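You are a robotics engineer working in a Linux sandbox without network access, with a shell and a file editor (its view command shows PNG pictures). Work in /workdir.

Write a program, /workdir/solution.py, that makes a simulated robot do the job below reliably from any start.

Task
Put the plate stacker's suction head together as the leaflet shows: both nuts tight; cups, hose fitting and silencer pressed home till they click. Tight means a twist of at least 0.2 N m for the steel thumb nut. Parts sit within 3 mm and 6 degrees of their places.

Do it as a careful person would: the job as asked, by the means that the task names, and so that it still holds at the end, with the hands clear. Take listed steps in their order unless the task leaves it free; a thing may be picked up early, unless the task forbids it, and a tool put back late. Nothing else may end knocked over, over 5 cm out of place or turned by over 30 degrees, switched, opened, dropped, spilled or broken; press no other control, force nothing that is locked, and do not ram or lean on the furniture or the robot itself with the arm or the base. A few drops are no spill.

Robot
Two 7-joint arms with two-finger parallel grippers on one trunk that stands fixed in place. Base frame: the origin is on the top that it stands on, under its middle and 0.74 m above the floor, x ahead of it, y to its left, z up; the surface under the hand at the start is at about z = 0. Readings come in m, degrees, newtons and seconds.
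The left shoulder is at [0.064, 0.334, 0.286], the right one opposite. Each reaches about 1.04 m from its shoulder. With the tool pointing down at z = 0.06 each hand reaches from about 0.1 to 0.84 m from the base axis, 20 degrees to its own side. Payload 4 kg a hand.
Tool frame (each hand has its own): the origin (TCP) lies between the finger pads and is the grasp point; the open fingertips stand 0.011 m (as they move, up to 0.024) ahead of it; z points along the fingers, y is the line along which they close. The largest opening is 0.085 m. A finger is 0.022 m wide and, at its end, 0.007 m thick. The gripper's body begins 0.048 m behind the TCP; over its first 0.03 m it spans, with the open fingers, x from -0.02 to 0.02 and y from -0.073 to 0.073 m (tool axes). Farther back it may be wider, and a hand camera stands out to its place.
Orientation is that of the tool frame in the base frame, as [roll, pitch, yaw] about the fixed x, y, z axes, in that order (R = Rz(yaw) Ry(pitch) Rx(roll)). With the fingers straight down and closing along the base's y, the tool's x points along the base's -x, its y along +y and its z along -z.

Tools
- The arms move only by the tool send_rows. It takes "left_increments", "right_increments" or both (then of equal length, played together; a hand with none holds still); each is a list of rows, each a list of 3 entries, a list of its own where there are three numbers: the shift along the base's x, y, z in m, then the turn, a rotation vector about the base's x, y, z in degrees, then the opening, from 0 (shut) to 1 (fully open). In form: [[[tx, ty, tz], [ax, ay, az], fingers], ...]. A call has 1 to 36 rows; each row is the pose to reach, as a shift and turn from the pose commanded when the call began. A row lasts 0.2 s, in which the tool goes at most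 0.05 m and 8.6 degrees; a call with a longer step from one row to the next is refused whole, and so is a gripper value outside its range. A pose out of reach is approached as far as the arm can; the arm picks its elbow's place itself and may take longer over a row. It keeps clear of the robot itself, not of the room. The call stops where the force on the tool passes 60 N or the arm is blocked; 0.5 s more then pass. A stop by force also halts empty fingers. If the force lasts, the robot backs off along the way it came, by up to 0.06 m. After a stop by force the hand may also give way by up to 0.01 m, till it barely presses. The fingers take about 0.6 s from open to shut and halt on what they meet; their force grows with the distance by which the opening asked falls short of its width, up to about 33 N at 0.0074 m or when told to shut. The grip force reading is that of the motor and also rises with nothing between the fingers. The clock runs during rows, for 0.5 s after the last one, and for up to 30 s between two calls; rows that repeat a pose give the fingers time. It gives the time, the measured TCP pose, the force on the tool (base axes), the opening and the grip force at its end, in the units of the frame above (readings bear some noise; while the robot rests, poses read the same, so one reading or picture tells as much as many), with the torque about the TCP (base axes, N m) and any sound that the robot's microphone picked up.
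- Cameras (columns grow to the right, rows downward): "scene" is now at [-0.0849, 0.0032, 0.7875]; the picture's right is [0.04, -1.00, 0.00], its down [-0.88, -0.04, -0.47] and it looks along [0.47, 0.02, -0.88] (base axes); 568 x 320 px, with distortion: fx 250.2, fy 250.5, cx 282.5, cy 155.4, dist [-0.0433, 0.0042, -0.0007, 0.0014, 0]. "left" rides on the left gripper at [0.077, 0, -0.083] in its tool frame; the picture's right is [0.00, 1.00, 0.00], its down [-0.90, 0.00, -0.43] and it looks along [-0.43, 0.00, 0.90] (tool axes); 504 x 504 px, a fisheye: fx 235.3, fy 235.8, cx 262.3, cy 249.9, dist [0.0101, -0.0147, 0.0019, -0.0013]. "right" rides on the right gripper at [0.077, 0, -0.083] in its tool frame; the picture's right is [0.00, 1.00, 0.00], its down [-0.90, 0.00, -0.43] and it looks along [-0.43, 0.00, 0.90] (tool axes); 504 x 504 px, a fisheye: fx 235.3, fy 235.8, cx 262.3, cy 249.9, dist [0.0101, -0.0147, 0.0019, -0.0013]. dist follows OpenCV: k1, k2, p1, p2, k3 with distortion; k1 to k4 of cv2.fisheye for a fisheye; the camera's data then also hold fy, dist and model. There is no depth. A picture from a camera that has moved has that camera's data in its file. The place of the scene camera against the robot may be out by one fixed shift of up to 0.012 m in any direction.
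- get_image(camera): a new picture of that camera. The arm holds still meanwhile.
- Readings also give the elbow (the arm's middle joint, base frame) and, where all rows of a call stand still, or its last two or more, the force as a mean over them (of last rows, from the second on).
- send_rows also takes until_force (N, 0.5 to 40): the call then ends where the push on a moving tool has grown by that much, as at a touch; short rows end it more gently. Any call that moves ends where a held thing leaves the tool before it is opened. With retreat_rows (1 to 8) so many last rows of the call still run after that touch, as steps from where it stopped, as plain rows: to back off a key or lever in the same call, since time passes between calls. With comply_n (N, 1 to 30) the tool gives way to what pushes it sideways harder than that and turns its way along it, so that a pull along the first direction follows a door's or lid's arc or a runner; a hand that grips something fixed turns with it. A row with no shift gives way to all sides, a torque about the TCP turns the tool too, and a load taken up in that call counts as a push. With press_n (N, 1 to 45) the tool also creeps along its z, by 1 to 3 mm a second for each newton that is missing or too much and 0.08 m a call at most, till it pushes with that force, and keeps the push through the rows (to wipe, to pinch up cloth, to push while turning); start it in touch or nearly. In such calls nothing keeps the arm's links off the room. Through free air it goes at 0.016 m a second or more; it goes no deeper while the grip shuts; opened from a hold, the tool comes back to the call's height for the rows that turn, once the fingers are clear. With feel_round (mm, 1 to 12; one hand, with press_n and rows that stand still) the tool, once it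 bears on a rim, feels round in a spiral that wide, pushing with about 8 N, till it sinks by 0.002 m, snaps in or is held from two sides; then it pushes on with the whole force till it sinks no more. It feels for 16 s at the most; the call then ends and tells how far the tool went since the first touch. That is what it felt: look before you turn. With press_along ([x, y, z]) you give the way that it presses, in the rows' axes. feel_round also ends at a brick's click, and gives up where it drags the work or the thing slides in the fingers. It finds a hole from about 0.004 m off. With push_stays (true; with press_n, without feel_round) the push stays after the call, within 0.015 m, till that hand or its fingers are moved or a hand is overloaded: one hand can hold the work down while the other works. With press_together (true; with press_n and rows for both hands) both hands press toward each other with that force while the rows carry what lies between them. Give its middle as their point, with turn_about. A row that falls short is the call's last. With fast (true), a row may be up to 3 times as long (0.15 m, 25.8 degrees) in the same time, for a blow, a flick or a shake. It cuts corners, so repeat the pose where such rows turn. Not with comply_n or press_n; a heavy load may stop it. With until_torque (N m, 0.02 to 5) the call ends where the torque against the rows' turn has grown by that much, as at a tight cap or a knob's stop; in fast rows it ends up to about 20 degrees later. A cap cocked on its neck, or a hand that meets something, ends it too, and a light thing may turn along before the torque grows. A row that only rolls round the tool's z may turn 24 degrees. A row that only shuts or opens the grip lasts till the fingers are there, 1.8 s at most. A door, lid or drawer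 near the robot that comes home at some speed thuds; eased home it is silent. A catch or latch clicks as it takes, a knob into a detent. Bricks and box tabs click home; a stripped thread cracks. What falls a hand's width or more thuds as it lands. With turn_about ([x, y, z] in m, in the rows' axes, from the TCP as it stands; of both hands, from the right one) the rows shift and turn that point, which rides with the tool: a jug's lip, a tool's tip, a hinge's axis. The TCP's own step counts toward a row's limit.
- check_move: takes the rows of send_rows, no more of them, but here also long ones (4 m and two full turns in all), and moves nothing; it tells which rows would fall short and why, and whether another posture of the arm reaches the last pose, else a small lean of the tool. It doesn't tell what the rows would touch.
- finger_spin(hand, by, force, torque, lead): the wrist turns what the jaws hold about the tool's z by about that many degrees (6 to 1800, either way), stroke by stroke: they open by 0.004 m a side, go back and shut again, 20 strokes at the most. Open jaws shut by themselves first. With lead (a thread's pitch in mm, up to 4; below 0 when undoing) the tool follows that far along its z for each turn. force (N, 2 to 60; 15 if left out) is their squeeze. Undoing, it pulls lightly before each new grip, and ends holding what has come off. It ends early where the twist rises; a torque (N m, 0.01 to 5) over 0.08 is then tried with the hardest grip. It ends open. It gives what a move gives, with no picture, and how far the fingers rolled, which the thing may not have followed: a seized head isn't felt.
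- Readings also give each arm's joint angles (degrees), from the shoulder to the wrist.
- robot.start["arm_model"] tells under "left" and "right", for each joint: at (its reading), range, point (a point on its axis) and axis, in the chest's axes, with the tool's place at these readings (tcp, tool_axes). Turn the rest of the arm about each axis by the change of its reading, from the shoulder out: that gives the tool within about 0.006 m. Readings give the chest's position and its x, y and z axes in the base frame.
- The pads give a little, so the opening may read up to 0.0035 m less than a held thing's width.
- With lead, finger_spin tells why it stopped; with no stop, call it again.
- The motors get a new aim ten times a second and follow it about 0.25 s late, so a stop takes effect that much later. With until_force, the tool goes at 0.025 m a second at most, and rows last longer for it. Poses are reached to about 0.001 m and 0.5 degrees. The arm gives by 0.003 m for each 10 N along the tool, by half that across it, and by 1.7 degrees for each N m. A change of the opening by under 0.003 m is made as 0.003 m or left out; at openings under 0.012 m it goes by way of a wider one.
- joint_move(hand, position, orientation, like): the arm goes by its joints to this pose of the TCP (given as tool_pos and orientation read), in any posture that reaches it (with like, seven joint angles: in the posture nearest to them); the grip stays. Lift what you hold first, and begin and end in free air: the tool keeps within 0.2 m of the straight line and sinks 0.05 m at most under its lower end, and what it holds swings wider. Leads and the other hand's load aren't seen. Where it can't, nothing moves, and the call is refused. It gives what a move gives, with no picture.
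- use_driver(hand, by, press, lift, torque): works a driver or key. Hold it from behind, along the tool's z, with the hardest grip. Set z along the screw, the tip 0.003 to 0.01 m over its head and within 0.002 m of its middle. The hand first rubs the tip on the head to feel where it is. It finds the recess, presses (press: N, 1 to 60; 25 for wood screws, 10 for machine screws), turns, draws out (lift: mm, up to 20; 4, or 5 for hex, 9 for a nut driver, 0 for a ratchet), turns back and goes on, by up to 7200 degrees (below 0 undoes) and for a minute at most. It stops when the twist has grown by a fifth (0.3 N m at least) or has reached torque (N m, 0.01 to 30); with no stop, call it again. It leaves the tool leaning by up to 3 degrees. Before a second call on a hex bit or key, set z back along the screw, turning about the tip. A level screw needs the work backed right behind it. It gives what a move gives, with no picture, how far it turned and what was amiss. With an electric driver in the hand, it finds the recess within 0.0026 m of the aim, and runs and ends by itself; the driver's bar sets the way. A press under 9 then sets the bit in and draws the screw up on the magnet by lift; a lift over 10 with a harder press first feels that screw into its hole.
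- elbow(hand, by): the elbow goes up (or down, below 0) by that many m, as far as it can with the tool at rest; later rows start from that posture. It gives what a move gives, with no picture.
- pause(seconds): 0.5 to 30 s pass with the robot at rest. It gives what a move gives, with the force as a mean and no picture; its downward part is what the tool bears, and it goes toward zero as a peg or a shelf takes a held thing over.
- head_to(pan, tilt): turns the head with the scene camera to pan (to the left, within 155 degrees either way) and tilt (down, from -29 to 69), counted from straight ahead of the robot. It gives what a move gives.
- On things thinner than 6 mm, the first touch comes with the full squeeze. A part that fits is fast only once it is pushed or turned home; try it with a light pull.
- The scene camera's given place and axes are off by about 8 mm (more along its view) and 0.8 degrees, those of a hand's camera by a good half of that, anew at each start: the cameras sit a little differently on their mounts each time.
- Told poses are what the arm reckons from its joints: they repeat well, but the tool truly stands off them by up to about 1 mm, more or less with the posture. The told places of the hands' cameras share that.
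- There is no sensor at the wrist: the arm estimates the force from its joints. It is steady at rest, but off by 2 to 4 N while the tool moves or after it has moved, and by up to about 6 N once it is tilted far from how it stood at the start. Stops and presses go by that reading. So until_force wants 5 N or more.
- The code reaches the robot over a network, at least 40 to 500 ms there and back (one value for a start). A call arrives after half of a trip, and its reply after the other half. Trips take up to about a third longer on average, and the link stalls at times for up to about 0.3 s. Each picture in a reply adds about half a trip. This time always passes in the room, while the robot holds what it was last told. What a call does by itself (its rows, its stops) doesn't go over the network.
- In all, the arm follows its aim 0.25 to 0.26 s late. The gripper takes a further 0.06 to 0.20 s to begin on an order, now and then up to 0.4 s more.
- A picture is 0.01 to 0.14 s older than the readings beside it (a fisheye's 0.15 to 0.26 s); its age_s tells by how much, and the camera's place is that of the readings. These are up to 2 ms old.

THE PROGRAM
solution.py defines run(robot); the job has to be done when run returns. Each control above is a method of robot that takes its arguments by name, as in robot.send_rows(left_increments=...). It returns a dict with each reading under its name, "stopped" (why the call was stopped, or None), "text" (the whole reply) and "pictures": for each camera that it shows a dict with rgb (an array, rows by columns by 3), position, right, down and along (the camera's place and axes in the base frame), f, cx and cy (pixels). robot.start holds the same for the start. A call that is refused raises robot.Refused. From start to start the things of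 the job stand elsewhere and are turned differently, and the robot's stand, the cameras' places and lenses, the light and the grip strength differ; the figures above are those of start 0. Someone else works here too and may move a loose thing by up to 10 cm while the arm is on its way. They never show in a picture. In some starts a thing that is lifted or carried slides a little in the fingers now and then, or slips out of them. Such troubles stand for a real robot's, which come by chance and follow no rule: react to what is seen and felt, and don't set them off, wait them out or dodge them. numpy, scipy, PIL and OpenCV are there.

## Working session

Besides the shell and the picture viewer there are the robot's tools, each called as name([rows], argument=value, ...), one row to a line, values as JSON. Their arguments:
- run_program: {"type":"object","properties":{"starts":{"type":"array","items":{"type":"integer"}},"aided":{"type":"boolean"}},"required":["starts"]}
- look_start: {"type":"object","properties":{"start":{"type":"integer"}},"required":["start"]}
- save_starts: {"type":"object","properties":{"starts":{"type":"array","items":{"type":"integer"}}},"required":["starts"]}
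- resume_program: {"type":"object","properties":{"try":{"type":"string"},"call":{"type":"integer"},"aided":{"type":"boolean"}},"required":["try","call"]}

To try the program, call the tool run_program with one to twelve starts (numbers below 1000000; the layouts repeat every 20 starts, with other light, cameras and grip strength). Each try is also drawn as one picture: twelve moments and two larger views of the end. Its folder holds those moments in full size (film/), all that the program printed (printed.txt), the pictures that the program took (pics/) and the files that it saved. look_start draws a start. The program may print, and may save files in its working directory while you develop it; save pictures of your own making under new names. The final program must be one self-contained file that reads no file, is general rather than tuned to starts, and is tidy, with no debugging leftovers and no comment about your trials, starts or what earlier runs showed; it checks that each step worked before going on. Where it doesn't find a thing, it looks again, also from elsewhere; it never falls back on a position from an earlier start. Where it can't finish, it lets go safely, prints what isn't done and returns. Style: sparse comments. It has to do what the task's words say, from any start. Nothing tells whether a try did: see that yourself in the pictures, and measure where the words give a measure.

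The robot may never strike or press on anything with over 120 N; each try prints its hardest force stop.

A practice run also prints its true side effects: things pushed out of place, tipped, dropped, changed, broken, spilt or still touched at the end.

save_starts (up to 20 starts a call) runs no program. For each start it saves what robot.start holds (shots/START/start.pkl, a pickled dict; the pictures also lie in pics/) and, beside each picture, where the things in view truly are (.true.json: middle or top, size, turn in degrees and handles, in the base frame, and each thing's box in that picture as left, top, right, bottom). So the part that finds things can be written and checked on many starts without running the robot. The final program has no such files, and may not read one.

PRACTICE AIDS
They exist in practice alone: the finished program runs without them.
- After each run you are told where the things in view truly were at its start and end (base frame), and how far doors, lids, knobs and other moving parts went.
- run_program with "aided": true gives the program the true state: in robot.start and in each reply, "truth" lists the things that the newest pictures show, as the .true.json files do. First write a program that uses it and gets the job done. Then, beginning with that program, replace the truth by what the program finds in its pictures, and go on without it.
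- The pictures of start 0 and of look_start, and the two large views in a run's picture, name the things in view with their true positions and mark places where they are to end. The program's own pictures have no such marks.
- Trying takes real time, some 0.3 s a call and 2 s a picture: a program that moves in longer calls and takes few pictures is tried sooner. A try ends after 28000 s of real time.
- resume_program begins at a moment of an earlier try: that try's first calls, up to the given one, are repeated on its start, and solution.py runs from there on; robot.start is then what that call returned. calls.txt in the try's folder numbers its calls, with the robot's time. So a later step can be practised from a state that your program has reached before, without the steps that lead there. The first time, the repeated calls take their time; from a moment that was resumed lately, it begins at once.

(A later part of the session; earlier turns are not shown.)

```bash
cd /workdir && cat src/e3_sight.py
```

```text
# ---------------------------------------------------------------- finding parts

# Per skin: weight, mean and spread of log brightness, log red/green and log blue/green, all relative to the table.
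LOOKS = {
    TABLE: [(3.0, (0, 0, 0), (0.08, 0.016, 0.022))],
    SHADE: [(0.4, (-0.35, 0.005, -0.01), (0.2, 0.025, 0.04))],
    STEEL: [(0.6, (-0.1, -0.085, 0.19), (0.42, 0.03, 0.05)), (0.4, (-0.55, -0.02, 0.05), (0.28, 0.035, 0.07))],
    DARK: [(1.0, (-0.95, -0.06, 0.16), (0.35, 0.04, 0.08)), (0.3, (-1.8, 0, 0.05), (0.5, 0.1, 0.2))],
    PLEATS: [(0.5, (-0.2, -0.03, 0.08), (0.3, 0.022, 0.04))],
    BRASS: [(0.6, (-0.3, 0.14, -0.7), (0.35, 0.06, 0.22)), (0.4, (-1.1, 0.24, -1.0), (0.5, 0.13, 0.38))],
    BRONZE: [(0.5, (-0.5, 0.22, -0.3), (0.3, 0.07, 0.11))],
    BLUE: [(1.0, (-0.55, -0.55, 0.68), (0.4, 0.16, 0.16))],
    RED: [(1.0, (-0.65, 0.74, -0.4), (0.45, 0.16, 0.22))],
}
MAY_SHOW = [(TABLE, SHADE, 1), (STEEL, SHADE, 1), (STEEL, DARK, 0.6), (STEEL, PLEATS, 0.5), (DARK, STEEL, 0.3),
            (PLEATS, SHADE, 0.5), (PLEATS, STEEL, 0.3), (BRASS, BRONZE, 0.4), (BRONZE, BRASS, 0.2)]
PASSES_FOR = {TABLE: [TABLE], STEEL: [STEEL, DARK, BLUE, PLEATS, TABLE], BLUE: [BLUE, DARK], DARK: [DARK, STEEL],
              PLEATS: [PLEATS, STEEL, DARK], BRASS: [BRASS, BRONZE, DARK], BRONZE: [BRONZE, BRASS],
              RED: [RED, BRONZE, DARK], HOLE: [STEEL, DARK, BLUE, PLEATS, TABLE],
              PAPER: list(range(SHADE)), OTHER: list(range(SHADE))}
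RANGE = 0.4


def grown(mask, by):
    return cv2.dilate(mask.astype(np.uint8), cv2.getStructuringElement(cv2.MORPH_ELLIPSE, (2 * by + 1,) * 2)) > 0


def backdrop(view, shapes):
    """Per pixel the distance to the nearest of the shapes, its skin, and whether that is a raised level top."""
    h, w = view.rgb.shape[:2]
    uv = np.stack(np.meshgrid(np.arange(0.5, w, 2), np.arange(0.5, h, 2)), -1)
    rays = view.rays(uv)
    depth, skin = np.full(uv.shape[:2], 9.0, np.float32), np.full(uv.shape[:2], OTHER, np.uint8)
    for shape in shapes + view.robot:
        away, size = shape.pose.p - view.cam.p, np.linalg.norm(shape.half)
        i = np.nonzero(rays @ away > (np.sqrt(away @ away - size ** 2) if away @ away > size ** 2 else -np.inf))
        far = shape.hit(view.cam.p, rays[i])
        skin[i] = np.where(far < depth[i], shape.skin, skin[i])
        depth[i] = np.minimum(far, depth[i])
    skin[~view.inside(uv, 3)], depth[~view.inside(uv, 3)] = OTHER, 0
    height = np.float32(view.cam.p[2] + depth * rays[..., 2])
    level = np.uint8((cv2.morphologyEx(height, cv2.MORPH_GRADIENT, np.ones((3, 3))) < 5e-5) & (height > 0.01))
    return [cv2.resize(layer, (w, h), interpolation=cv2.INTER_NEAREST) for layer in (depth, skin, level)]


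def bare_tops(view, tops):
    """How likely each pixel of the steel tops shows only the top, whose shine changes smoothly; nan elsewhere."""
    light, bare = np.log(view.rgb + 4).mean(-1), np.full(tops.shape, np.nan, np.float32)
    _, labels, stats, _ = cv2.connectedComponentsWithStats(np.uint8(tops))
    for label in 1 + np.flatnonzero(stats[1:, 4] > 800):
        at = np.nonzero(labels == label)
        y, x = ((axis - axis.mean()) / 100 for axis in at)
        terms = np.column_stack([x ** a * y ** b for a in range(4) for b in range(4 - a)])
        off = light[at] - np.median(light[at])
        for scale in (0.3, 0.15, 0.08, 0.05):
            weighted = terms.T / (1 + (off / scale) ** 2) ** 2
            off = light[at] - terms @ np.linalg.solve(weighted @ terms + 0.01 * np.eye(10), weighted @ light[at])
        bare[at] = np.maximum(np.exp(-0.5 * (off / 0.08) ** 2), 0.5 * np.exp(-0.5 * (off / 0.28) ** 2) * (off < 0))
    return bare


def skin_odds(view, table):
    """How likely each pixel shows each skin, with the light taken from the table around it.

    Where glare clips a channel, the colour read is only a bound on the true one.
    """
    log = np.log(view.rgb + 4)
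    colour = np.dstack([log.mean(-1), log[..., 0] - log[..., 1], log[..., 2] - log[..., 1]])
    colour -= np.median(colour[table], 0)
    plain = np.float32(table & (np.abs(colour) < (0.45, 0.04, 0.055)).all(-1))[..., None]
    small = cv2.resize(np.dstack([colour * plain, plain]), (63, 63), interpolation=cv2.INTER_AREA)
    light = cv2.resize(cv2.GaussianBlur(small, (0, 0), 2.5), colour.shape[1::-1])
    colour -= light[..., :3] / (light[..., 3:] + 0.02)

    clipped = view.rgb > 248
    may_rise = np.dstack([clipped.any(-1), clipped[..., 0], clipped[..., 2]])
    may_fall = clipped[..., 1:2] & (False, True, True)
    glares = {STEEL: True, BRASS: True, TABLE: ~clipped[..., 2:]}

    def density(skin, weight, mean, spread):
        off = (colour - np.float32(mean)) / np.float32(spread)
        if skin in glares:
            off[np.where(off < 0, may_rise, may_fall) & glares[skin]] = 0
        return weight / np.prod(spread) * np.exp(-0.5 * (off ** 2).sum(-1))

    odds = np.array([sum(density(skin, *look) for look in LOOKS[skin]) for skin in sorted(LOOKS)], np.float32)
    odds /= odds.sum(0) + 0.02
    mixed = odds.copy()
    for skin, look, share in MAY_SHOW:
        mixed[skin] += share * odds[look]
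    return mixed[:SHADE]


def appraise(view, shapes, keen=False):
    """Notes in the view how much each pixel speaks for each skin and against what the shapes would show there.

    A keen look also notices steel on steel tops, but shadows there with it.
    """
    view.depth, skin, level = backdrop(view, shapes)
    table = (skin == TABLE) & (view.depth < 0.6)
    odds = skin_odds(view, table if table.sum() > 500 else skin < PAPER)
    near = {s: grown(skin == s, 7 if s == OTHER else 2) for s in PASSES_FOR}
    passes = np.zeros(odds.shape, bool)
    for s, mask in near.items():
        passes[PASSES_FOR[s]] |= mask
    passes[[STEEL, DARK, PLEATS]] |= near[BLUE] & near[TABLE]
    bare = bare_tops(view, (level > 0) & np.isin(skin, (STEEL, DARK)) & ~near[OTHER] & keen)
    expected = np.where(passes, odds, 0).max(0) * np.nan_to_num(bare, nan=1)
    odds[[STEEL, DARK, PLEATS]] *= 1 - 0.7 * np.nan_to_num(bare) ** 2
    view.gain = np.float16(np.log(odds + 0.05) - np.log(expected + 0.05))
    view.gain[:, skin >= PAPER] = 0
    view.table = np.float16(odds[TABLE])
    return view


def paint(view, kind, pose):
    """The pixels that the part would cover in the picture, and their skins."""
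    uv = view.project(pose(kind.pieces))
    corner = np.floor(uv.min((0, 1))).astype(int)
    w, h = np.ceil(uv.max((0, 1))).astype(int) - corner + 1
    patch = np.zeros((h, w), np.uint8)
    eye = pose.local(view.cam.p)[2]
    for i in np.argsort([-abs((a[1] + b[1]) / 2 - eye) for a, b, _ in kind.sections]):
        cv2.fillConvexPoly(patch, cv2.convexHull(np.int32((uv[i] - corner) * 16)), kind.sections[i][2], shift=4)
    rows, columns = np.nonzero(patch)
    return rows + corner[1], columns + corner[0], patch[rows, columns]


def evidence(view, kind, pose, shifts, taken=None):
    """The gain of each pixel of the part for each shift of it; nan where it is hidden."""
    middle = pose(kind.length / 2 * EZ)
    rows, columns, skins = paint(view, kind, pose)
    thin = 1 + len(rows) // 500
    du, dv = np.int32(np.round(view.project(middle + shifts) - view.project(middle))).T
    h, w = view.depth.shape
    at = np.clip(rows[::thin] + dv[:, None], 0, h - 1), np.clip(columns[::thin] + du[:, None], 0, w - 1)
    gain = np.float32(view.gain[skins[::thin], at[0], at[1]])
    hidden = view.depth[at] < np.linalg.norm(middle - view.cam.p) - 0.6 * np.abs(kind.pieces).max() - 0.005
    return np.where(hidden if taken is None else hidden | taken[at], np.nan, gain), thin


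def support(views, kind, pose, shifts, taken):
    total = np.zeros(len(shifts))
    for view in views:
        gain, thin = evidence(view, kind, pose, shifts, taken.get(view))
        total += np.nansum(gain, 1) * thin
    return total


def verdict(view, part):
    """Whether the part shows where it is believed to be: its mean gain, or None where the view cannot tell."""
    if not watching([view], part.middle):
        return None
    gain = evidence(view, part.kind, part.pose, grid(0.002, 0.001))[0]
    gain = gain[np.nansum(gain, 1).argmax()]
    telling = np.abs(np.nan_to_num(gain)) > 0.5
    return float(gain[telling].mean()) if telling.mean() > 0.4 else None


def watching(views, point):
    found = []
    for view in views:
        uv, far = view.project(point), np.linalg.norm(point - view.cam.p)
        if far < RANGE and view.inside(uv, 15) and view.depth[int(uv[1]), int(uv[0])] > far - 0.02:
            found.append(view)
    return found


def witnesses(views, part):
    """The newest view, and the three nearest of the others that show something at the part's place."""
    near = sorted(watching(views[1:], part.middle), key=lambda view: np.linalg.norm(view.cam.p - part.middle))
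    return views[:1] + list(itertools.islice((view for view in near if (verdict(view, part) or 0) > -1), 3))


def covered(view, parts):
    mask = np.zeros(view.depth.shape, bool)
    for part in parts:
        if view.inside(view.project(part.middle), -80):
            rows, columns, _ = paint(view, part.kind, part.pose)
            mask[np.clip(rows, 0, mask.shape[0] - 1), np.clip(columns, 0, mask.shape[1] - 1)] = True
    return mask


def blobs(view, parts):
    """Patches that neither the station nor a known part accounts for: their ray, area and share of each skin."""
    odd = (view.gain[1:].max(0) > 1.5) & ~grown(covered(view, parts), 3) & (view.depth < RANGE)
    odd = cv2.morphologyEx(np.uint8(odd), cv2.MORPH_CLOSE, np.ones((3, 3), np.uint8))
    odd = cv2.morphologyEx(odd, cv2.MORPH_OPEN, np.ones((3, 3), np.uint8))
    _, labels, stats, centres = cv2.connectedComponentsWithStats(odd)
    for i in 1 + np.argsort(-stats[1:, 4]):
        mask = labels == i
        area = stats[i, 4] * (np.median(view.depth[mask]) / view.f[0]) ** 2
        if area > 1.1e-4:
            yield view.rays(centres[i]), area, np.bincount(view.gain[1:, mask].argmax(0) + 1, minlength=8) / mask.sum()


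def levels(fixtures, point):
    """Heights of the tops under and next to a point."""
    rays = unit(np.array([(x, y, -1) for x in (-0.004, 0, 0.004) for y in (-0.004, 0, 0.004)]))
    tops = 2 + np.min([s.hit(np.r_[point[:2], 2], rays) for s in fixtures if s.skin < PAPER], 0) * rays[:, 2]
    return {round(z, 3) for z in tops if -0.01 < z < 0.12}


def rests_along(view, ray, kinds, fixtures, taken):
    """Resting parts that may account for what the view shows along the ray: a few of each sort, the best first."""
    def at_height(z):
        return view.cam.p + ray * (z - view.cam.p[2]) / min(ray[2], -0.1)

    floors = [z for z in set().union(*(levels(fixtures, at_height(z)) for z in np.arange(0.01, 0.13, 0.019)))
              if z in levels(fixtures, at_height(z + 0.012))]
    guesses, kept, counts = [], [], collections.Counter()
    for kind in kinds:
        shifts = grid(0.07, 0.005) if kind is PLATE else grid(0.014, 0.002)
        for rest, z in itertools.product(kind.rests(), floors + [PLATE_REST.p[2]] * (kind is PLATE)):
            pose = rest.shifted(at_height(z + rest(kind.length / 2 * EZ)[2]) * (1, 1, 0) + z * EZ)
            total = support([view], kind, pose, shifts, taken)
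            guesses.append((total.max(), Part(kind, pose.shifted(shifts[total.argmax()]))))
    guesses.sort(key=lambda guess: -guess[0])
    for total, part in guesses:
        sort = part.kind, round(part.pose.axis[2])
        counts[sort] += 1
        if counts[sort] <= 4 and total > 0.3 * guesses[0][0]:
            kept.append(part)
    return kept


def identify(views, ray, kinds, fixtures, others):
    """The resting part that best accounts for what the first view shows along the ray; kinds holds their odds."""
    taken = {views[0]: covered(views[0], others)}
    guesses = rests_along(views[0], ray, kinds, fixtures, taken)
    if not guesses:
        return None
    views = witnesses(views, guesses[0])
    taken.update({view: covered(view, others) for view in views[1:]})
    part = max(guesses, key=lambda part: score(views, part, taken) * kinds[part.kind] * (1 if part.upright else 0.9))
    part.range = min(np.linalg.norm(view.cam.p - part.middle) for view in views) if len(views) > 2 else RANGE
    return part if part.kind not in GREY or any(sharpness(view, part) > 0.55 for view in views) else None


def scrutinise(views, suspect, kinds, fixtures, others):
    """The part, at rest or leaning, that views from several sides show at the suspect's place, if there is one."""
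    taken = {view: covered(view, others) for view in views}
    shapes = fixtures + [shape for other in others for shape in other.shapes()]
    guesses = [suspect] + rests_along(views[0], unit(suspect.middle - views[0].cam.p), kinds, fixtures, taken)
    guesses.sort(key=lambda part: -settle(views, part, taken))
    for kind in {part.kind for part in guesses}:
        guesses += unrested(views, next(part for part in guesses if part.kind is kind), taken)
    merits = {}
    for part in guesses:
        share = refine(views, part, shapes)
        points = part.surface(0.004)
        gaps = np.min([s.distance(points) + s.pad for s in shapes if s.skin != PAPER], 0)
        sunk = min(np.max([gaps] + [-s.distance(points) for s in fixtures if s.skin == HOLE], 0).min() + 0.0015, 0)
        colour = support(views, part.kind, part.pose, np.zeros((1, 3)), taken)[0]
        area = sum(len(paint(view, part.kind, part.pose)[0]) for view in views)
        if share + min(colour / area, 0.8) / 2 > 0.76 and sunk > -0.004:
            merits[part] = colour * share * np.exp(sunk / 0.006) * (0.88 if part.askew else 1)
    return max(merits, key=merits.get, default=None)


def unrested(views, part, taken):
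    """The part at the heights and leans that the views back best, whatever may hold it there."""
    kind, ray = part.kind, unit(part.middle - views[0].cam.p)
    along = [ray * (z - part.middle[2]) / ray[2] for z in np.arange(0.005, 0.135, 0.005)]
    shifts = (grid(0.004, 0.004)[:, None] + along).reshape(-1, 3)
    limit = np.radians(40 if kind is PLATE else 180)
    leans = [v for v in grid(limit, limit / 8) if np.linalg.norm(v) < 1.01 * limit]
    poses = [part.moved(np.r_[0, 0, 0, part.pose.R @ v]) for v in leans]
    totals = np.array([support(views, kind, pose, shifts, taken) for pose in poses])
    found = []
    for i in np.argsort(-totals.max(1)):
        if len(found) < 3 and all(angle(poses[i].axis, other.pose.axis) > 50 for other in found):
            found.append(Part(kind, poses[i].shifted(shifts[totals[i].argmax()])))
    for part, (turned, step) in itertools.product(found, ((8, 0.002), (4, 0.001), (2, 0.001), (2, 0.001))):
        shifts = grid(2 * step, step, np.arange(-2, 3) * step)
        turns = grid(1, 1, (-1, 0, 1) if kind is PLATE else (0,)) * np.radians(turned) * (0.5 if kind is PLATE else 1)
        poses = [part.moved(np.r_[0, 0, 0, part.pose.R @ v]) for v in turns]
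        totals = np.array([support(views, kind, pose, shifts, taken) for pose in poses])
        i, k = np.unravel_index(totals.argmax(), totals.shape)
        part.pose, part.askew = poses[i].shifted(shifts[k]), True
    return found


def settle(views, part, taken):
    """Shifts and turns the part on its support to where the views back it best."""
    for reach, yaws in ((0.006, (0,)), (0.002, (0, -7, 7)), (0.001, (0, -3, 3))):
        shifts = grid(reach, 0.001)
        level = abs(part.pose.axis[2]) > 0.99 and part.kind is not PLATE
        turns = np.radians(yaws[:1 if level else 3]) * (0.3 if part.kind is PLATE else 1)
        poses = [part.moved(np.r_[0, 0, 0, 0, 0, yaw]) for yaw in turns]
        totals = np.array([support(views, part.kind, pose, shifts, taken) for pose in poses])
        i, k = np.unravel_index(totals.argmax(), totals.shape)
        part.pose = poses[i].shifted(shifts[k])
    return totals.max()


def sharpness(view, part):
    """How much of the part's outline lies on edges of the picture, from 0 to 1."""
    points, tangents = part_edges(view, part.kind, part.pose, [])
    if len(points) < 10:
        return 0.5
    steps = view.steps(*view.normals(part.pose(points), tangents @ part.pose.R.T), np.array([-0.7, 0, 0.7])).max(1)
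    return float((steps / (steps + 8)).mean())


def score(views, part, taken):
    return settle(views, part, taken) * np.mean([sharpness(view, part) for view in views]) ** 3


def likely_kinds(area, shares):
    kinds = [BUSH, SILENCER] * int(shares[BRASS] + shares[BRONZE] > 0.25) + [CUP] * int(shares[RED] > 0.25)
    kinds += [FITTING] * int(shares[BLUE] > 0.15)
    kinds += GREY * int(shares[[STEEL, DARK, PLEATS]].sum() > 0.6 and area < 0.0025)
    return kinds + [PLATE] * int(area > 0.0016 and shares[[STEEL, DARK]].sum() > 0.7)


def part_edges(view, kind, pose, shapes):
    points, tangents = kind.edges(pose.local(view.cam.p))
    core = [shape.placed(pose) for shape in kind.core]
    seen = view.in_sight(pose(points), shapes) & view.in_sight(pose(points), core, 0.0004)
    return points[seen], tangents[seen]


def refine(views, part, shapes, spread=None, reaches=(3, 2, 1.5)):
    """Fits the part's outline to the views; all but the first may be off by a little. Returns the share that fits."""
    def place(v, i):
        return part.moved(v).shifted(v[3 + 3 * i:6 + 3 * i] * (i > 0)), views[i].cam

    if spread is None:
        spread = np.r_[0.002, 0.002, 0.002 if part.askew else 0.0005, np.radians([4 if part.askew else 0.4] * 2 + [4])]
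    spread = np.r_[spread, [0.0005] * 3 * (len(views) - 1)]
    v, share = fit_edges(views, place, lambda v, i: part_edges(views[i], part.kind, place(v, i)[0], shapes),
                         np.zeros(len(spread)), spread, reaches)
    part.pose = part.moved(v)
    return share


def measure(views, part, others, shapes):
    views = witnesses(views, part)
    if not part.askew and not part.racked:
        settle(views, part, {view: covered(view, others) for view in views})
    return refine(views[:3], part, shapes)


def shows_at(view, part, shapes):
    """Whether the part's outline shows in the picture at its height, give or take a little."""
    trial = Part(part.kind, part.pose)
    share = refine([view], trial, shapes, np.r_[0.0007, 0.0007, 0.002, np.radians([1, 1, 0.3])], (2.5, 1.5))
    return share > 0.45 and np.linalg.norm(trial.middle - part.middle) < max(0.0022, 0.05 * part.kind.size)


def perched(view, station, shapes):
    """The plate, if it lies on the stems. Over the fixture only its outline tells, not its colour."""
    pose = station * Pose(STEM_TOP * EZ, about_z(90))
    shifts = grid(0.036, 0.002, (0, -0.005, -0.01, -0.015))
    part = Part(PLATE, match_outline(view, pose, PLATE.edges(EZ), shifts, range(-14, 15, 2)), True)
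    part.askew = True
    return [part] if refine([view], part, shapes, reaches=(5, 3, 2, 1.5)) > 0.7 else []


def nuts_on_steel(view, shapes):
    """Nuts that stand on the steel tops. They shine as the tops do, so only their outline tells."""
    rims = joined([circle(NUT.length * EZ, NUT.width / 2, 30), circle(NUT.length * EZ, NUT.bore, 20)])
    for top in (shape for shape in shapes if shape.skin == STEEL and shape.half[:2].min() > 0.03):
        spots = grid(0.135, 0.0015)
        spots = top.pose(spots[(np.abs(spots) <= top.half).all(1)] + top.half[2] * EZ)
        heads = spots + NUT.length * EZ
        room = clearance(shapes, heads[:, None]) > 0.011
        spots = spots[room & (np.linalg.norm(heads - view.cam.p, axis=1) < 0.3) & view.in_sight(heads, shapes)]
        if len(spots):
            part = Part(NUT, match_outline(view, Pose(spots[0]), rims, spots - spots[0], (0,)), True)
            if refine([view], part, shapes) > 0.76:
                part.askew = True
                yield part


def bar_offset(view, station, shapes):
    """How far the bar shows from where it is reckoned to be; this takes out the error of the arm's posture."""
    visible = station_edges(view, station, bar_outline(), shapes)
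    v, share = fit_edges([view], lambda v, i: (station.shifted(v), view.cam), lambda v, i: visible, np.zeros(3),
                         [0.001] * 3, (2.5, 1.5))
    return v if share > 0.5 and len(visible[0]) > 40 else np.zeros(3)


def find_leaflet(views, station):
    """The middle of the leaflet's lower edge: there is table in front of it and beside it, but not on it."""
    slope = turn(np.radians(30) * EY)
    edge = [(0, y, 0.004) for y in np.linspace(-0.2, 0.2, 21)]
    sides = np.array([(0, y, z) for y in (-0.21, 0.21) for z in np.linspace(0.01, 0.08, 8)])
    inner = np.vstack([np.add(edge, 0.004 * EZ), sides * (1, 0.975, 1)]) @ slope.T
    outer = np.vstack([np.add(edge, -0.008 * EX), (sides * (1, 1.025, 1)) @ slope.T])
    pose, best = station * Pose((0.24, 0, 0)), 0.0
    for shifts, yaws in ((grid(0.12, 0.008), range(-16, 17, 2)), (grid(0.008, 0.002), (-1, -0.5, 0, 0.5, 1))):
        scores = np.zeros((len(yaws), len(shifts)))
        for view, (i, yaw) in itertools.product(views, enumerate(yaws)):
            turned = Pose(pose.p, about_z(yaw) @ pose.R)
            table = np.float32(view.table) * (view.depth > 0.12) * (view.depth < 2)
            clear = np.float32(view.depth > 0.12)
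            a, b = (view.project(turned(points) + shifts[:, None]) for points in (outer, inner))
            scores[i] += ((sample(table, a) - sample(table, b)) * sample(clear, a) * sample(clear, b)).sum(1)
        i, k = np.unravel_index(scores.argmax(), scores.shape)
        pose, best = Pose(pose.p + shifts[k], about_z(yaws[i]) @ pose.R), scores.max()
    return pose if best > 25 else None
```

```bash
cd /workdir && cat src/f_arm.py src/g_cell.py
```

```text
# ---------------------------------------------------------------- one arm

class Arm:
    """Poses are in the frame of the measured station; bias leads from the arm's own readings to it.

    held is the part in the hand, with its pose in the tool's frame.
    """

    def __init__(self, robot, side):
        self.robot, self.side = robot, side
        self.chain = Chain(robot.start['arm_model'][side], np.array(robot.start['chest position']))
        self.outward = np.sign(self.chain.foot[1]) * self.chain.signs[0]
        self.bias = np.zeros(3)
        self.read(robot.start)
        self.aim, self.grip = self.told, 1.0
        self.mount = Pose(CAMERA_AT, (self.told.inv() * camera_pose(robot.start['pictures'][side])).R)
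        self.held, self.parked, self.snapped = None, False, False

    def read(self, reply):
        def of(name):
            return reply[f'{self.side}_{name}']
        self.reply = reply
        self.told = Pose(of('tool_pos'), Rotation.from_euler('xyz', of('orientation'), degrees=True).as_matrix())
        self.q = np.radians(of('joint angles'))
        self.width = of('grip_width')

    @property
    def pose(self):
        return self.told.shifted(self.bias)

    @property
    def goal(self):
        return self.aim.shifted(self.bias)

    def call(self, control, aim, **arguments):
        try:
            reply = getattr(self.robot, control)(**arguments)
        except self.robot.Refused as refusal:
            raise Refusal(f'{control} was refused: {refusal}') from None
        self.read(reply)
        self.parked = False
        self.snapped |= 'snap' in str(reply.get('heard'))
        astray = aim is None or reply['stopped'] or any('out of reach' in key for key in reply)
        self.aim = self.told if astray else aim
        if self.held and (self.width < 0.004 or 'left the tool' in str(reply['stopped'])):
            self.held = None
            raise Trouble('it slipped out of the fingers')
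        return reply

    def rows(self, goal, step):
        shift, twist = goal.p - self.goal.p, np.degrees(rotvec(goal.R @ self.aim.R.T))
        n = int(np.clip(np.ceil(max(np.linalg.norm(shift) / step, np.linalg.norm(twist) / 6)), 1, 30))
        return [[(shift * k / n).tolist(), (twist * k / n).tolist(), self.grip] for k in range(1, n + 1)]

    def line(self, goal, step=0.025, hold=0, **options):
        rows = self.rows(goal, step)
        aim = None if 'press_n' in options else goal.shifted(-self.bias)
        return self.call('send_rows', aim, **{f'{self.side}_increments': rows + rows[-1:] * hold}, **options)

    def descend(self, goal, force=8, step=0.003):
        """Goes on till it bears on something; returns how far above the goal that was."""
        self.line(goal, step, until_force=force)
        return self.pose.p[2] - goal.p[2]

    def press(self, force):
        return self.line(self.goal, hold=4, press_n=force, press_along=[0, 0, -1])

    def rise(self, height):
        return self.line(self.goal.shifted(height * EZ), 0.012)

    def set_width(self, width):
        self.grip = float(np.clip(width / 0.085, 0, 1))
        return self.line(self.goal)

    def swing(self, q):
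        pose = self.chain.pose(q)
        orientation = Rotation.from_matrix(pose.R).as_euler('xyz', degrees=True)
        return self.call('joint_move', pose, hand=self.side, position=pose.p.tolist(), orientation=orientation.tolist(),
                         like=np.degrees(q).tolist())

    def column(self):
        return rod(self.chain.foot * (1, 1, 0), self.chain.foot + 0.175 * EZ, 0.047, pad=0.004)

    def upright(self):
        """The room that the upper arm takes when it is parked."""
        return rod(self.chain.foot + 0.1 * EZ, self.chain.foot + 0.56 * EZ, 0.062)

    def shapes(self):
        points = self.chain.forward(self.q[None])[0][0]
        hand = block((-40, 100), (-75, 75), (-170, 24)).placed(self.pose)
        return [self.column(), rod(points[1], points[3], 0.058), rod(points[3], points[5], 0.055),
                rod(points[5], self.pose((0, 0, -0.1)), 0.048), hand]

    def spheres(self, width=None):
        points, radii = gripper_spheres(self.width if width is None else width)
        extra = self.held.surface(0.012) if self.held else np.zeros((0, 3))
        return np.vstack([points, extra]), np.r_[radii, np.zeros(len(extra))]


# ---------------------------------------------------------------- moving about the station

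SWIVELS = (0, 25, -25, 50, -50, 75, -75)


def stack(poses):
    return np.array([pose.p for pose in poses]), np.array([pose.R for pose in poses])


def spread_out(points, p, R):
    return points @ R.transpose(0, 2, 1) + p[:, None]


def apart(point, places):
    return all(np.linalg.norm(point - place) > 0.015 for place in places)


def between(a, b, step, joints=7):
    return np.linspace(a, b, int(np.abs(b - a)[:joints].max() / step) + 2)


class Cell:
    """Both arms, what stands around them, and moves that keep clear of it."""

    def __init__(self, robot):
        self.robot = robot
        self.arms = [Arm(robot, 'left'), Arm(robot, 'right')]
        self.station = self.plate = None
        self.fixtures = POST + UNSEEN
        self.leaflet, self.shadow = [], []
        self.parts, self.views = [], []
        self.failed, self.cleared, self.viewpoints = [], [], []
        self.chance = np.random.default_rng(0)

    def other(self, arm):
        return self.arms[arm is self.arms[0]]

    def scenery(self, but=()):
        parts = [shape for part in self.parts if part not in but for shape in part.shapes()]
        return self.fixtures + self.leaflet + self.shadow + parts

    def obstacles(self, arm, but=()):
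        rival = self.other(arm)
        return self.scenery(but) + [rival.column(), rival.upright()]

    def loose(self, kind=None):
        return [part for part in self.parts if not part.fixed and kind in (None, part.kind)]

    def unlisted(self, kind, sure=False):
        """How many parts of the kind are not listed, or not listed as sure."""
        return STOCK[kind] - sum(part.kind is kind and (part.sure or not sure) for part in self.parts)

    def is_new(self, part):
        return apart(part.middle, self.cleared) and all(
            shape.distance(part.middle) > (0.3 * part.kind.size if other.kind is part.kind else 0.002)
            for other in self.parts for shape in other.shapes())

    def observe(self, view):
        """Brings the list of loose parts up to date with a new picture."""
        appraise(view, self.scenery(self.loose()))
        self.views = [view] + self.views[:19]
        for part in self.loose():
            gain = verdict(view, part)
            far = np.linalg.norm(part.middle - view.cam.p) / part.range
            if gain is not None and (gain < -1.2 if part.sure else gain < -0.3 or far < (1.1 if gain < 0.8 else 0.9)):
                self.parts.remove(part)
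                if gain > -1.5:
                    self.recognise(unit(part.middle - view.cam.p), ALIKE[part.kind])
        for ray, area, shares in blobs(view, self.loose()):
            self.recognise(ray, likely_kinds(area, shares))

    def recognise(self, ray, kinds):
        odds = {kind: 1 if self.unlisted(kind) > 0 else 0.5 for kind in kinds if self.unlisted(kind, sure=True) > 0}
        part = identify(self.views, ray, odds, self.scenery(self.loose()), self.loose())
        if part and (verdict(self.views[0], part) or 0) > 0.8 and self.is_new(part):
            self.parts.append(part)

    def limb_gap(self, arm, q, shapes):
        points = arm.chain.forward(q)[0]
        return clearance(shapes + [BEHIND_POST], *limb_spheres(points), enough=0.06)

    def postures(self, arm, poses, rises, near=None):
        """For each pose the best joint angles at the last of the rises above it, and their cost."""
        chain, (p, R) = arm.chain, stack(poses)
        q, good = chain.postures(p, R, SWIVELS)
        n = q.shape[1]
        q, good, p, R = q.reshape(-1, 7), good.ravel(), np.repeat(p, n, 0), np.repeat(R, n, 0)
        good &= q[:, 0] * arm.outward > np.radians(-80)
        cost = np.where(good, 0.5 * np.abs(q[:, 2]) + 0.15 * np.abs(q[:, 4]) + 0.3 * (q[:, 5] < 0), np.inf)
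        shapes = self.fixtures + self.leaflet + [self.other(arm).column(), self.other(arm).upright()]
        for rise in (0, *rises):
            i = np.flatnonzero(np.isfinite(cost) & (chain.margins(q).min(1) > 0))
            if not len(i):
                return q[::n], np.full(len(poses), np.inf)
            q[i], reached = chain.track(q[i], p[i] + rise * EZ, R[i])
            margin, gap = chain.margins(q[i]), self.limb_gap(arm, q[i], shapes)
            penalty = (np.maximum(1 - margin / (25, 15, 25, 10, 25, 15, 25), 0) ** 2).sum(1) + (0.06 - gap) * 10
            good = reached & (margin > (6, 6, 6, 1.5, 6, 4, 6)).all(1) & (gap > 0.01)
            cost, before = np.full(len(q), np.inf), cost
            cost[i] = np.where(good, before[i] + penalty / (1 + len(rises)), np.inf)
        cost += 0.12 * np.abs(q - (arm.q if near is None else near)).max(1)
        best = cost.reshape(-1, n).argmin(1) + n * np.arange(len(poses))
        return q[best], cost[best]

    def gaps(self, arm, q):
        """How far the arm and its load stay from all else in each of the postures."""
        points, _, R = arm.chain.forward(q)
        shapes = self.scenery() + self.other(arm).shapes()
        local, radii = arm.spheres()
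        hand = clearance(shapes + [arm.column()], spread_out(local, points[:, -1], R), radii)
        return np.minimum(hand, self.limb_gap(arm, q, shapes))

    def detours(self, arm, q, scatter):
        """Postures around q through which a way may lead: higher up, tucked in, swung aside and scattered."""
        chain, rises = arm.chain, np.array([0.05, 0.12, 0.22])[:, None]
        pose = chain.pose(q)
        higher = chain.track(np.tile(q, (3, 1)), pose.p + rises * EZ, np.tile(pose.R, (3, 1, 1)), 6)[0]
        tucked = np.r_[q[0], np.radians([-5, 0, 95, 0, 90]), q[6]]
        swung = [p + np.radians([pan, 0, 0, 0, 0, 0, 0]) for p in (*higher, tucked) for pan in (0, 20, -20, 50, -50)]
        toward = np.linspace(q, tucked, scatter)
        swung += list(toward + self.chance.normal(0, (0.1, 0.1, 0.2, 0.2, 0.2, 0.2, 0.1), toward.shape))
        swung = np.clip(swung, chain.low + 0.04, chain.high - 0.04)
        return swung[self.gaps(arm, swung) > 0.012]

    def waypoints(self, arm, goal, scatter=0):
        """The shortest clear way to a posture, in pieces that the robot will not bend much."""
        nodes = np.vstack([arm.q, goal, self.detours(arm, arm.q, scatter), self.detours(arm, goal, scatter)])
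        lengths = np.linalg.norm((nodes[:, None] - nodes) * (1, 1, 1, 1, 0.5, 0.5, 0.3), axis=-1) + 0.2
        needs = np.minimum(self.gaps(arm, nodes) - 0.002, 0.009 if scatter else 0.02)

        @functools.cache
        def clear(i, k):
            return self.gaps(arm, between(nodes[i], nodes[k], 0.04)).min() >= min(needs[i], max(needs[k], 0))

        while True:
            before, way = dijkstra(lengths, indices=0, return_predecessors=True)[1], [1]
            if before[1] < 0 and not scatter:
                return self.waypoints(arm, goal, scatter=40)
            if before[1] < 0:
                raise Trouble(f'there is no clear way for the {arm.side} arm')
            while way[0]:
                way.insert(0, before[way[0]])
            blocked = next((leg for leg in zip(way, way[1:]) if not clear(*leg)), None)
            if not blocked:
                return [q for i, k in zip(way, way[1:]) for q in between(nodes[i], nodes[k], 1.1, 6)[1:]]
            lengths[blocked] = np.inf

    def travel(self, arm, goal):
        """Goes by the joints to a posture in free air, after the other arm has made way."""
        if not self.other(arm).parked:
            self.park(self.other(arm))
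        self.follow(arm, goal)

    def follow(self, arm, goal):
        """Where the robot refuses a joint move, a piece of the same way is gone in rows."""
        for _ in range(10):
            try:
                for q in self.waypoints(arm, goal):
                    if arm.swing(q)['stopped']:
                        raise Trouble(arm.reply['stopped'])
                return
            except Refusal:
                away = arm.told.inv() * arm.chain.pose(q)
                close = np.linalg.norm(away.p) < 0.1 and np.linalg.norm(rotvec(away.R)) < 0.3
                share = 1 if close else min(1, 0.3 / np.abs(q - arm.q).max())
                if arm.line(arm.chain.pose(arm.q + (q - arm.q) * share), 0.015)['stopped']:
                    raise Trouble(arm.reply['stopped']) from None
                if share == 1 and np.allclose(q, goal):
                    return
        raise Trouble(f'the {arm.side} arm does not get there')

    def park(self, arm):
        self.follow(arm, np.r_[np.radians([85 * arm.outward, 0, 0, 100, 0, 80]), np.clip(arm.q[6], -2.6, 2.6)])
        arm.parked = True

    def look(self, arm):
        """A picture from the arm's camera at rest."""
        picture = self.robot.get_image(camera=arm.side)['pictures'][arm.side]
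        own = [s.placed(arm.pose) for s in sum(gripper_shapes(arm.width), [])]
        body = own + [arm.column()] + self.other(arm).shapes()
        return View(picture, arm.pose * arm.mount, arm.pose, arm.width, body)

    def vantage(self, arm, point, distance, avoid, slant):
        """A posture from which the camera sees the point at that slant, and not from the places to avoid."""
        poses, costs = [], []
        for yaw, tilt, aside in itertools.product(range(0, 360, 30), (-25, -10, 5, 20), (0.0, 0.35)):
            R = attitude(yaw, tilt)
            ray = R @ turn(aside * EY) @ arm.mount.axis
            poses.append(Pose(point - distance * ray - R @ arm.mount.p, R))
            same = sum(max(0.0, 1 - angle(ray, point - place) / (30 + slant)) for place in avoid)
            costs.append(((angle(ray, -EZ) - slant) / (40 - slant / 2)) ** 2 + 0.3 * aside + abs(tilt) / 150 + 2 * same)
        p, R = stack(poses)
        shapes = self.obstacles(arm) + [arm.column()]
        local, radii = arm.spheres(0.085)
        free = clearance(shapes, spread_out(local, p, R), radii) > 0.02
        back = unit(p + R @ arm.mount.p - point)
        screens = self.fixtures + [arm.column(), self.other(arm).column(), self.other(arm).upright()]
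        blocked = sum(np.any([s.hit(point + 0.02 * d + 0.012 * EZ, back) < distance for s in screens], 0)
                      for d in (EX, -EX, EY, -EY))
        q, cost = self.postures(arm, poses, ())
        cost = np.where(free, cost + costs + 0.4 * blocked, np.inf)
        return q[cost.argmin()], cost.min()

    def look_at(self, point, distance, avoid=(), slant=0):
        options = [(*self.vantage(arm, point, distance, avoid, slant), arm) for arm in self.arms if not arm.held]
        for q, cost, arm in sorted(options, key=lambda option: option[1] + 0.5 * option[2].parked):
            if np.isfinite(cost):
                with contextlib.suppress(Trouble):
                    self.travel(arm, q)
                    if arm.width < 0.08:
                        arm.set_width(0.085)
                    return self.look(arm)
        return None

    def find_station(self):
        """Finds the blue fixture plate roughly with the scene camera."""
        self.park(self.arms[1])
        self.park(self.arms[0])
        for pan in (None, 0, 35, -35):
            if pan is not None:
                self.robot.head_to(pan=pan, tilt=62)
            picture = self.robot.get_image(camera='scene')['pictures']['scene']
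            pose = rough_station(View(picture, camera_pose(picture)))
            if pose:
                return self.set_station(pose)
        raise Trouble('the fixture was not found')

    def set_station(self, pose):
        self.station = pose
        self.fixtures = POST + [s.placed(pose) for s in FIXTURES]
        self.leaflet = leaflet_shapes(pose * Pose((0.24, 0, 0)), spare=0.04)

    def calibrate(self, arm, first):
        """Measures from turned views of the bar how the camera sits on the hand, and where the bar is for this arm."""
        views = []
        side = np.sign(arm.chain.foot[1])
        for yaw, y, z, tilt in ((0, 0.0, 0.13, 0), (90, 0.0, 0.15, 0), (180, 0.0, 0.13, 0), (150, 0.02, 0.17, -15)):
            poses = [self.station * Pose((0, y * side + dy, z), attitude(yaw * s, tilt))
                     for s in (1, -1) for dy in (0, -0.05 * side)]
            q, cost = self.postures(arm, poses, ())
            if np.isfinite(cost.min()):
                self.travel(arm, q[(cost + (0, 0.5, 0, 0.5)).argmin()])
                arm.set_width(0.085)
                views.append(self.look(arm))
        if len(views) < 3:
            raise Trouble('the bar is out of reach')
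        mount, bar, share = fit_mount(views, arm.mount, self.station)
        if share < 0.6:
            raise Trouble('the bar does not show as expected')
        arm.mount = mount
        if first:
            self.set_station(Pose(bar.p * (1, 1, 0), bar.R))
        arm.bias = arm.bias + self.station.p - bar.p
        for view in views:
            view.cam = view.tool.shifted(self.station.p - bar.p) * mount
        return views

    def locate_leaflet(self, views):
        """Till the leaflet's stand is found, the arms keep out of all the room behind the fixture."""
        for y in (0.15, -0.15, 0.0):
            leaflet = find_leaflet([appraise(view, self.fixtures) for view in views], self.station)
            if leaflet:
                self.leaflet = leaflet_shapes(leaflet)
                return
            views = views + list(filter(None, [self.look_at(self.station((0.15, y, 0)), 0.3)]))

    def survey(self):
        """Measures the station and lists the parts. Those that belong in a rack are confirmed before they are taken."""
        self.find_station()
        views = [view for arm in self.arms for view in self.calibrate(arm, arm is self.arms[0])]
        self.locate_leaflet(views)
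        self.parts = [Part(STEM, self.station * Pose(place), True) for place in STEM_RACK]
        self.plate = Part(PLATE, self.station * PLATE_REST, True)
        self.plate.fixed = True
        self.parts.append(self.plate)
        self.shadow = [PLATE_SHADOW.placed(self.station)]
        for view in views:
            self.observe(view)

    def examine(self, suspect):
        """Looks at a doubtful part from three sides and lists anew what is truly there."""
        views, place = [], suspect.middle
        for slant in (0, 45, 45):
            view = self.look_at(place, 0.2, self.viewpoints[-5:] if slant else (), slant)
            if view:
                views.append(appraise(view, self.scenery(self.loose()), keen=True))
                self.viewpoints.append(view.cam.p)
        self.views, self.parts = views + self.views, [part for part in self.parts if part is not suspect]
        kinds = [kind for kind in ALIKE[suspect.kind] if self.unlisted(kind) > 0] or [suspect.kind]
        part = views and scrutinise(views, suspect, kinds, self.scenery(self.loose()), self.loose())
        fitted = [shape for other in self.parts if other.fixed for shape in other.shapes()]
        if not part or any(shape.distance(part.middle) < 0.002 for shape in fitted):
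            self.cleared.append(place)
            return None
        part.sure = True
        self.parts.append(part)
        return part

    def scan(self, kind, point, distance, avoid=()):
        """Looks around the point for a missing part, and examines whatever might be one."""
        view = self.look_at(point, distance, avoid)
        if not view:
            return None
        racked = [Part(STEM, self.station * Pose(place), True) for place in STEM_RACK if kind is STEM]
        self.parts += [part for part in racked if self.is_new(part) and shows_at(view, part, self.scenery())]
        if kind is NUT:
            self.parts += list(filter(self.is_new, nuts_on_steel(view, self.scenery())))
        self.observe(view)
        fixtures, others = self.scenery(self.loose()), self.loose()
        for ray, area, shares in list(blobs(appraise(view, fixtures, keen=True), others)):
            if kind in likely_kinds(area, shares) and self.unlisted(kind) > 0:
                for suspect in rests_along(view, ray, [kind], fixtures, {view: covered(view, others)})[:1]:
                    shows = (verdict(view, suspect) or 0) > 0.5 or sharpness(view, suspect) > 0.55
                    if shows and self.is_new(suspect):
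                        self.examine(suspect)
        for other in self.loose():
            doubtful = other.kind is not kind and not other.sure and (self.failed or self.unlisted(other.kind) < 0)
            if doubtful and other.kind in ALIKE[kind] and self.unlisted(kind) > 0 and watching([view], other.middle):
                self.examine(other)
        return view

    def failures(self, part):
        return sum(np.linalg.norm((pose.p - part.middle)[:2]) < 0.05 for pose in self.failed)

    def candidates(self, kind, near):
        """The parts of a kind. When those listed run out, the table is searched twice over, from near outward."""
        spots = self.station([(x, y, 0) for x in (-0.3, -0.14, 0.0, 0.15, 0.3) for y in np.linspace(-0.5, 0.5, 6)])
        spots = sorted([near * (1, 1, 0), *spots], key=lambda spot: np.linalg.norm(spot - near))
        places, offered = collections.defaultdict(list), []
        for distance in (0.27, 0.22):
            for i, spot in enumerate(spots):
                while fresh := [part for part in self.loose(kind) if apart(part.middle, offered)]:
                    part = min(fresh, key=lambda p: self.failures(p) // 2 + np.linalg.norm(p.middle - self.station.p))
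                    offered.append(part.middle)
                    yield part
                if self.unlisted(kind, sure=True) < 1:
                    return
                view = self.scan(kind, spot, distance, places[i])
                places[i] += [view.cam.p] if view else []
            self.parts = [part for part in self.parts if part.sure or part.kind is kind]
        self.cleared = []
```

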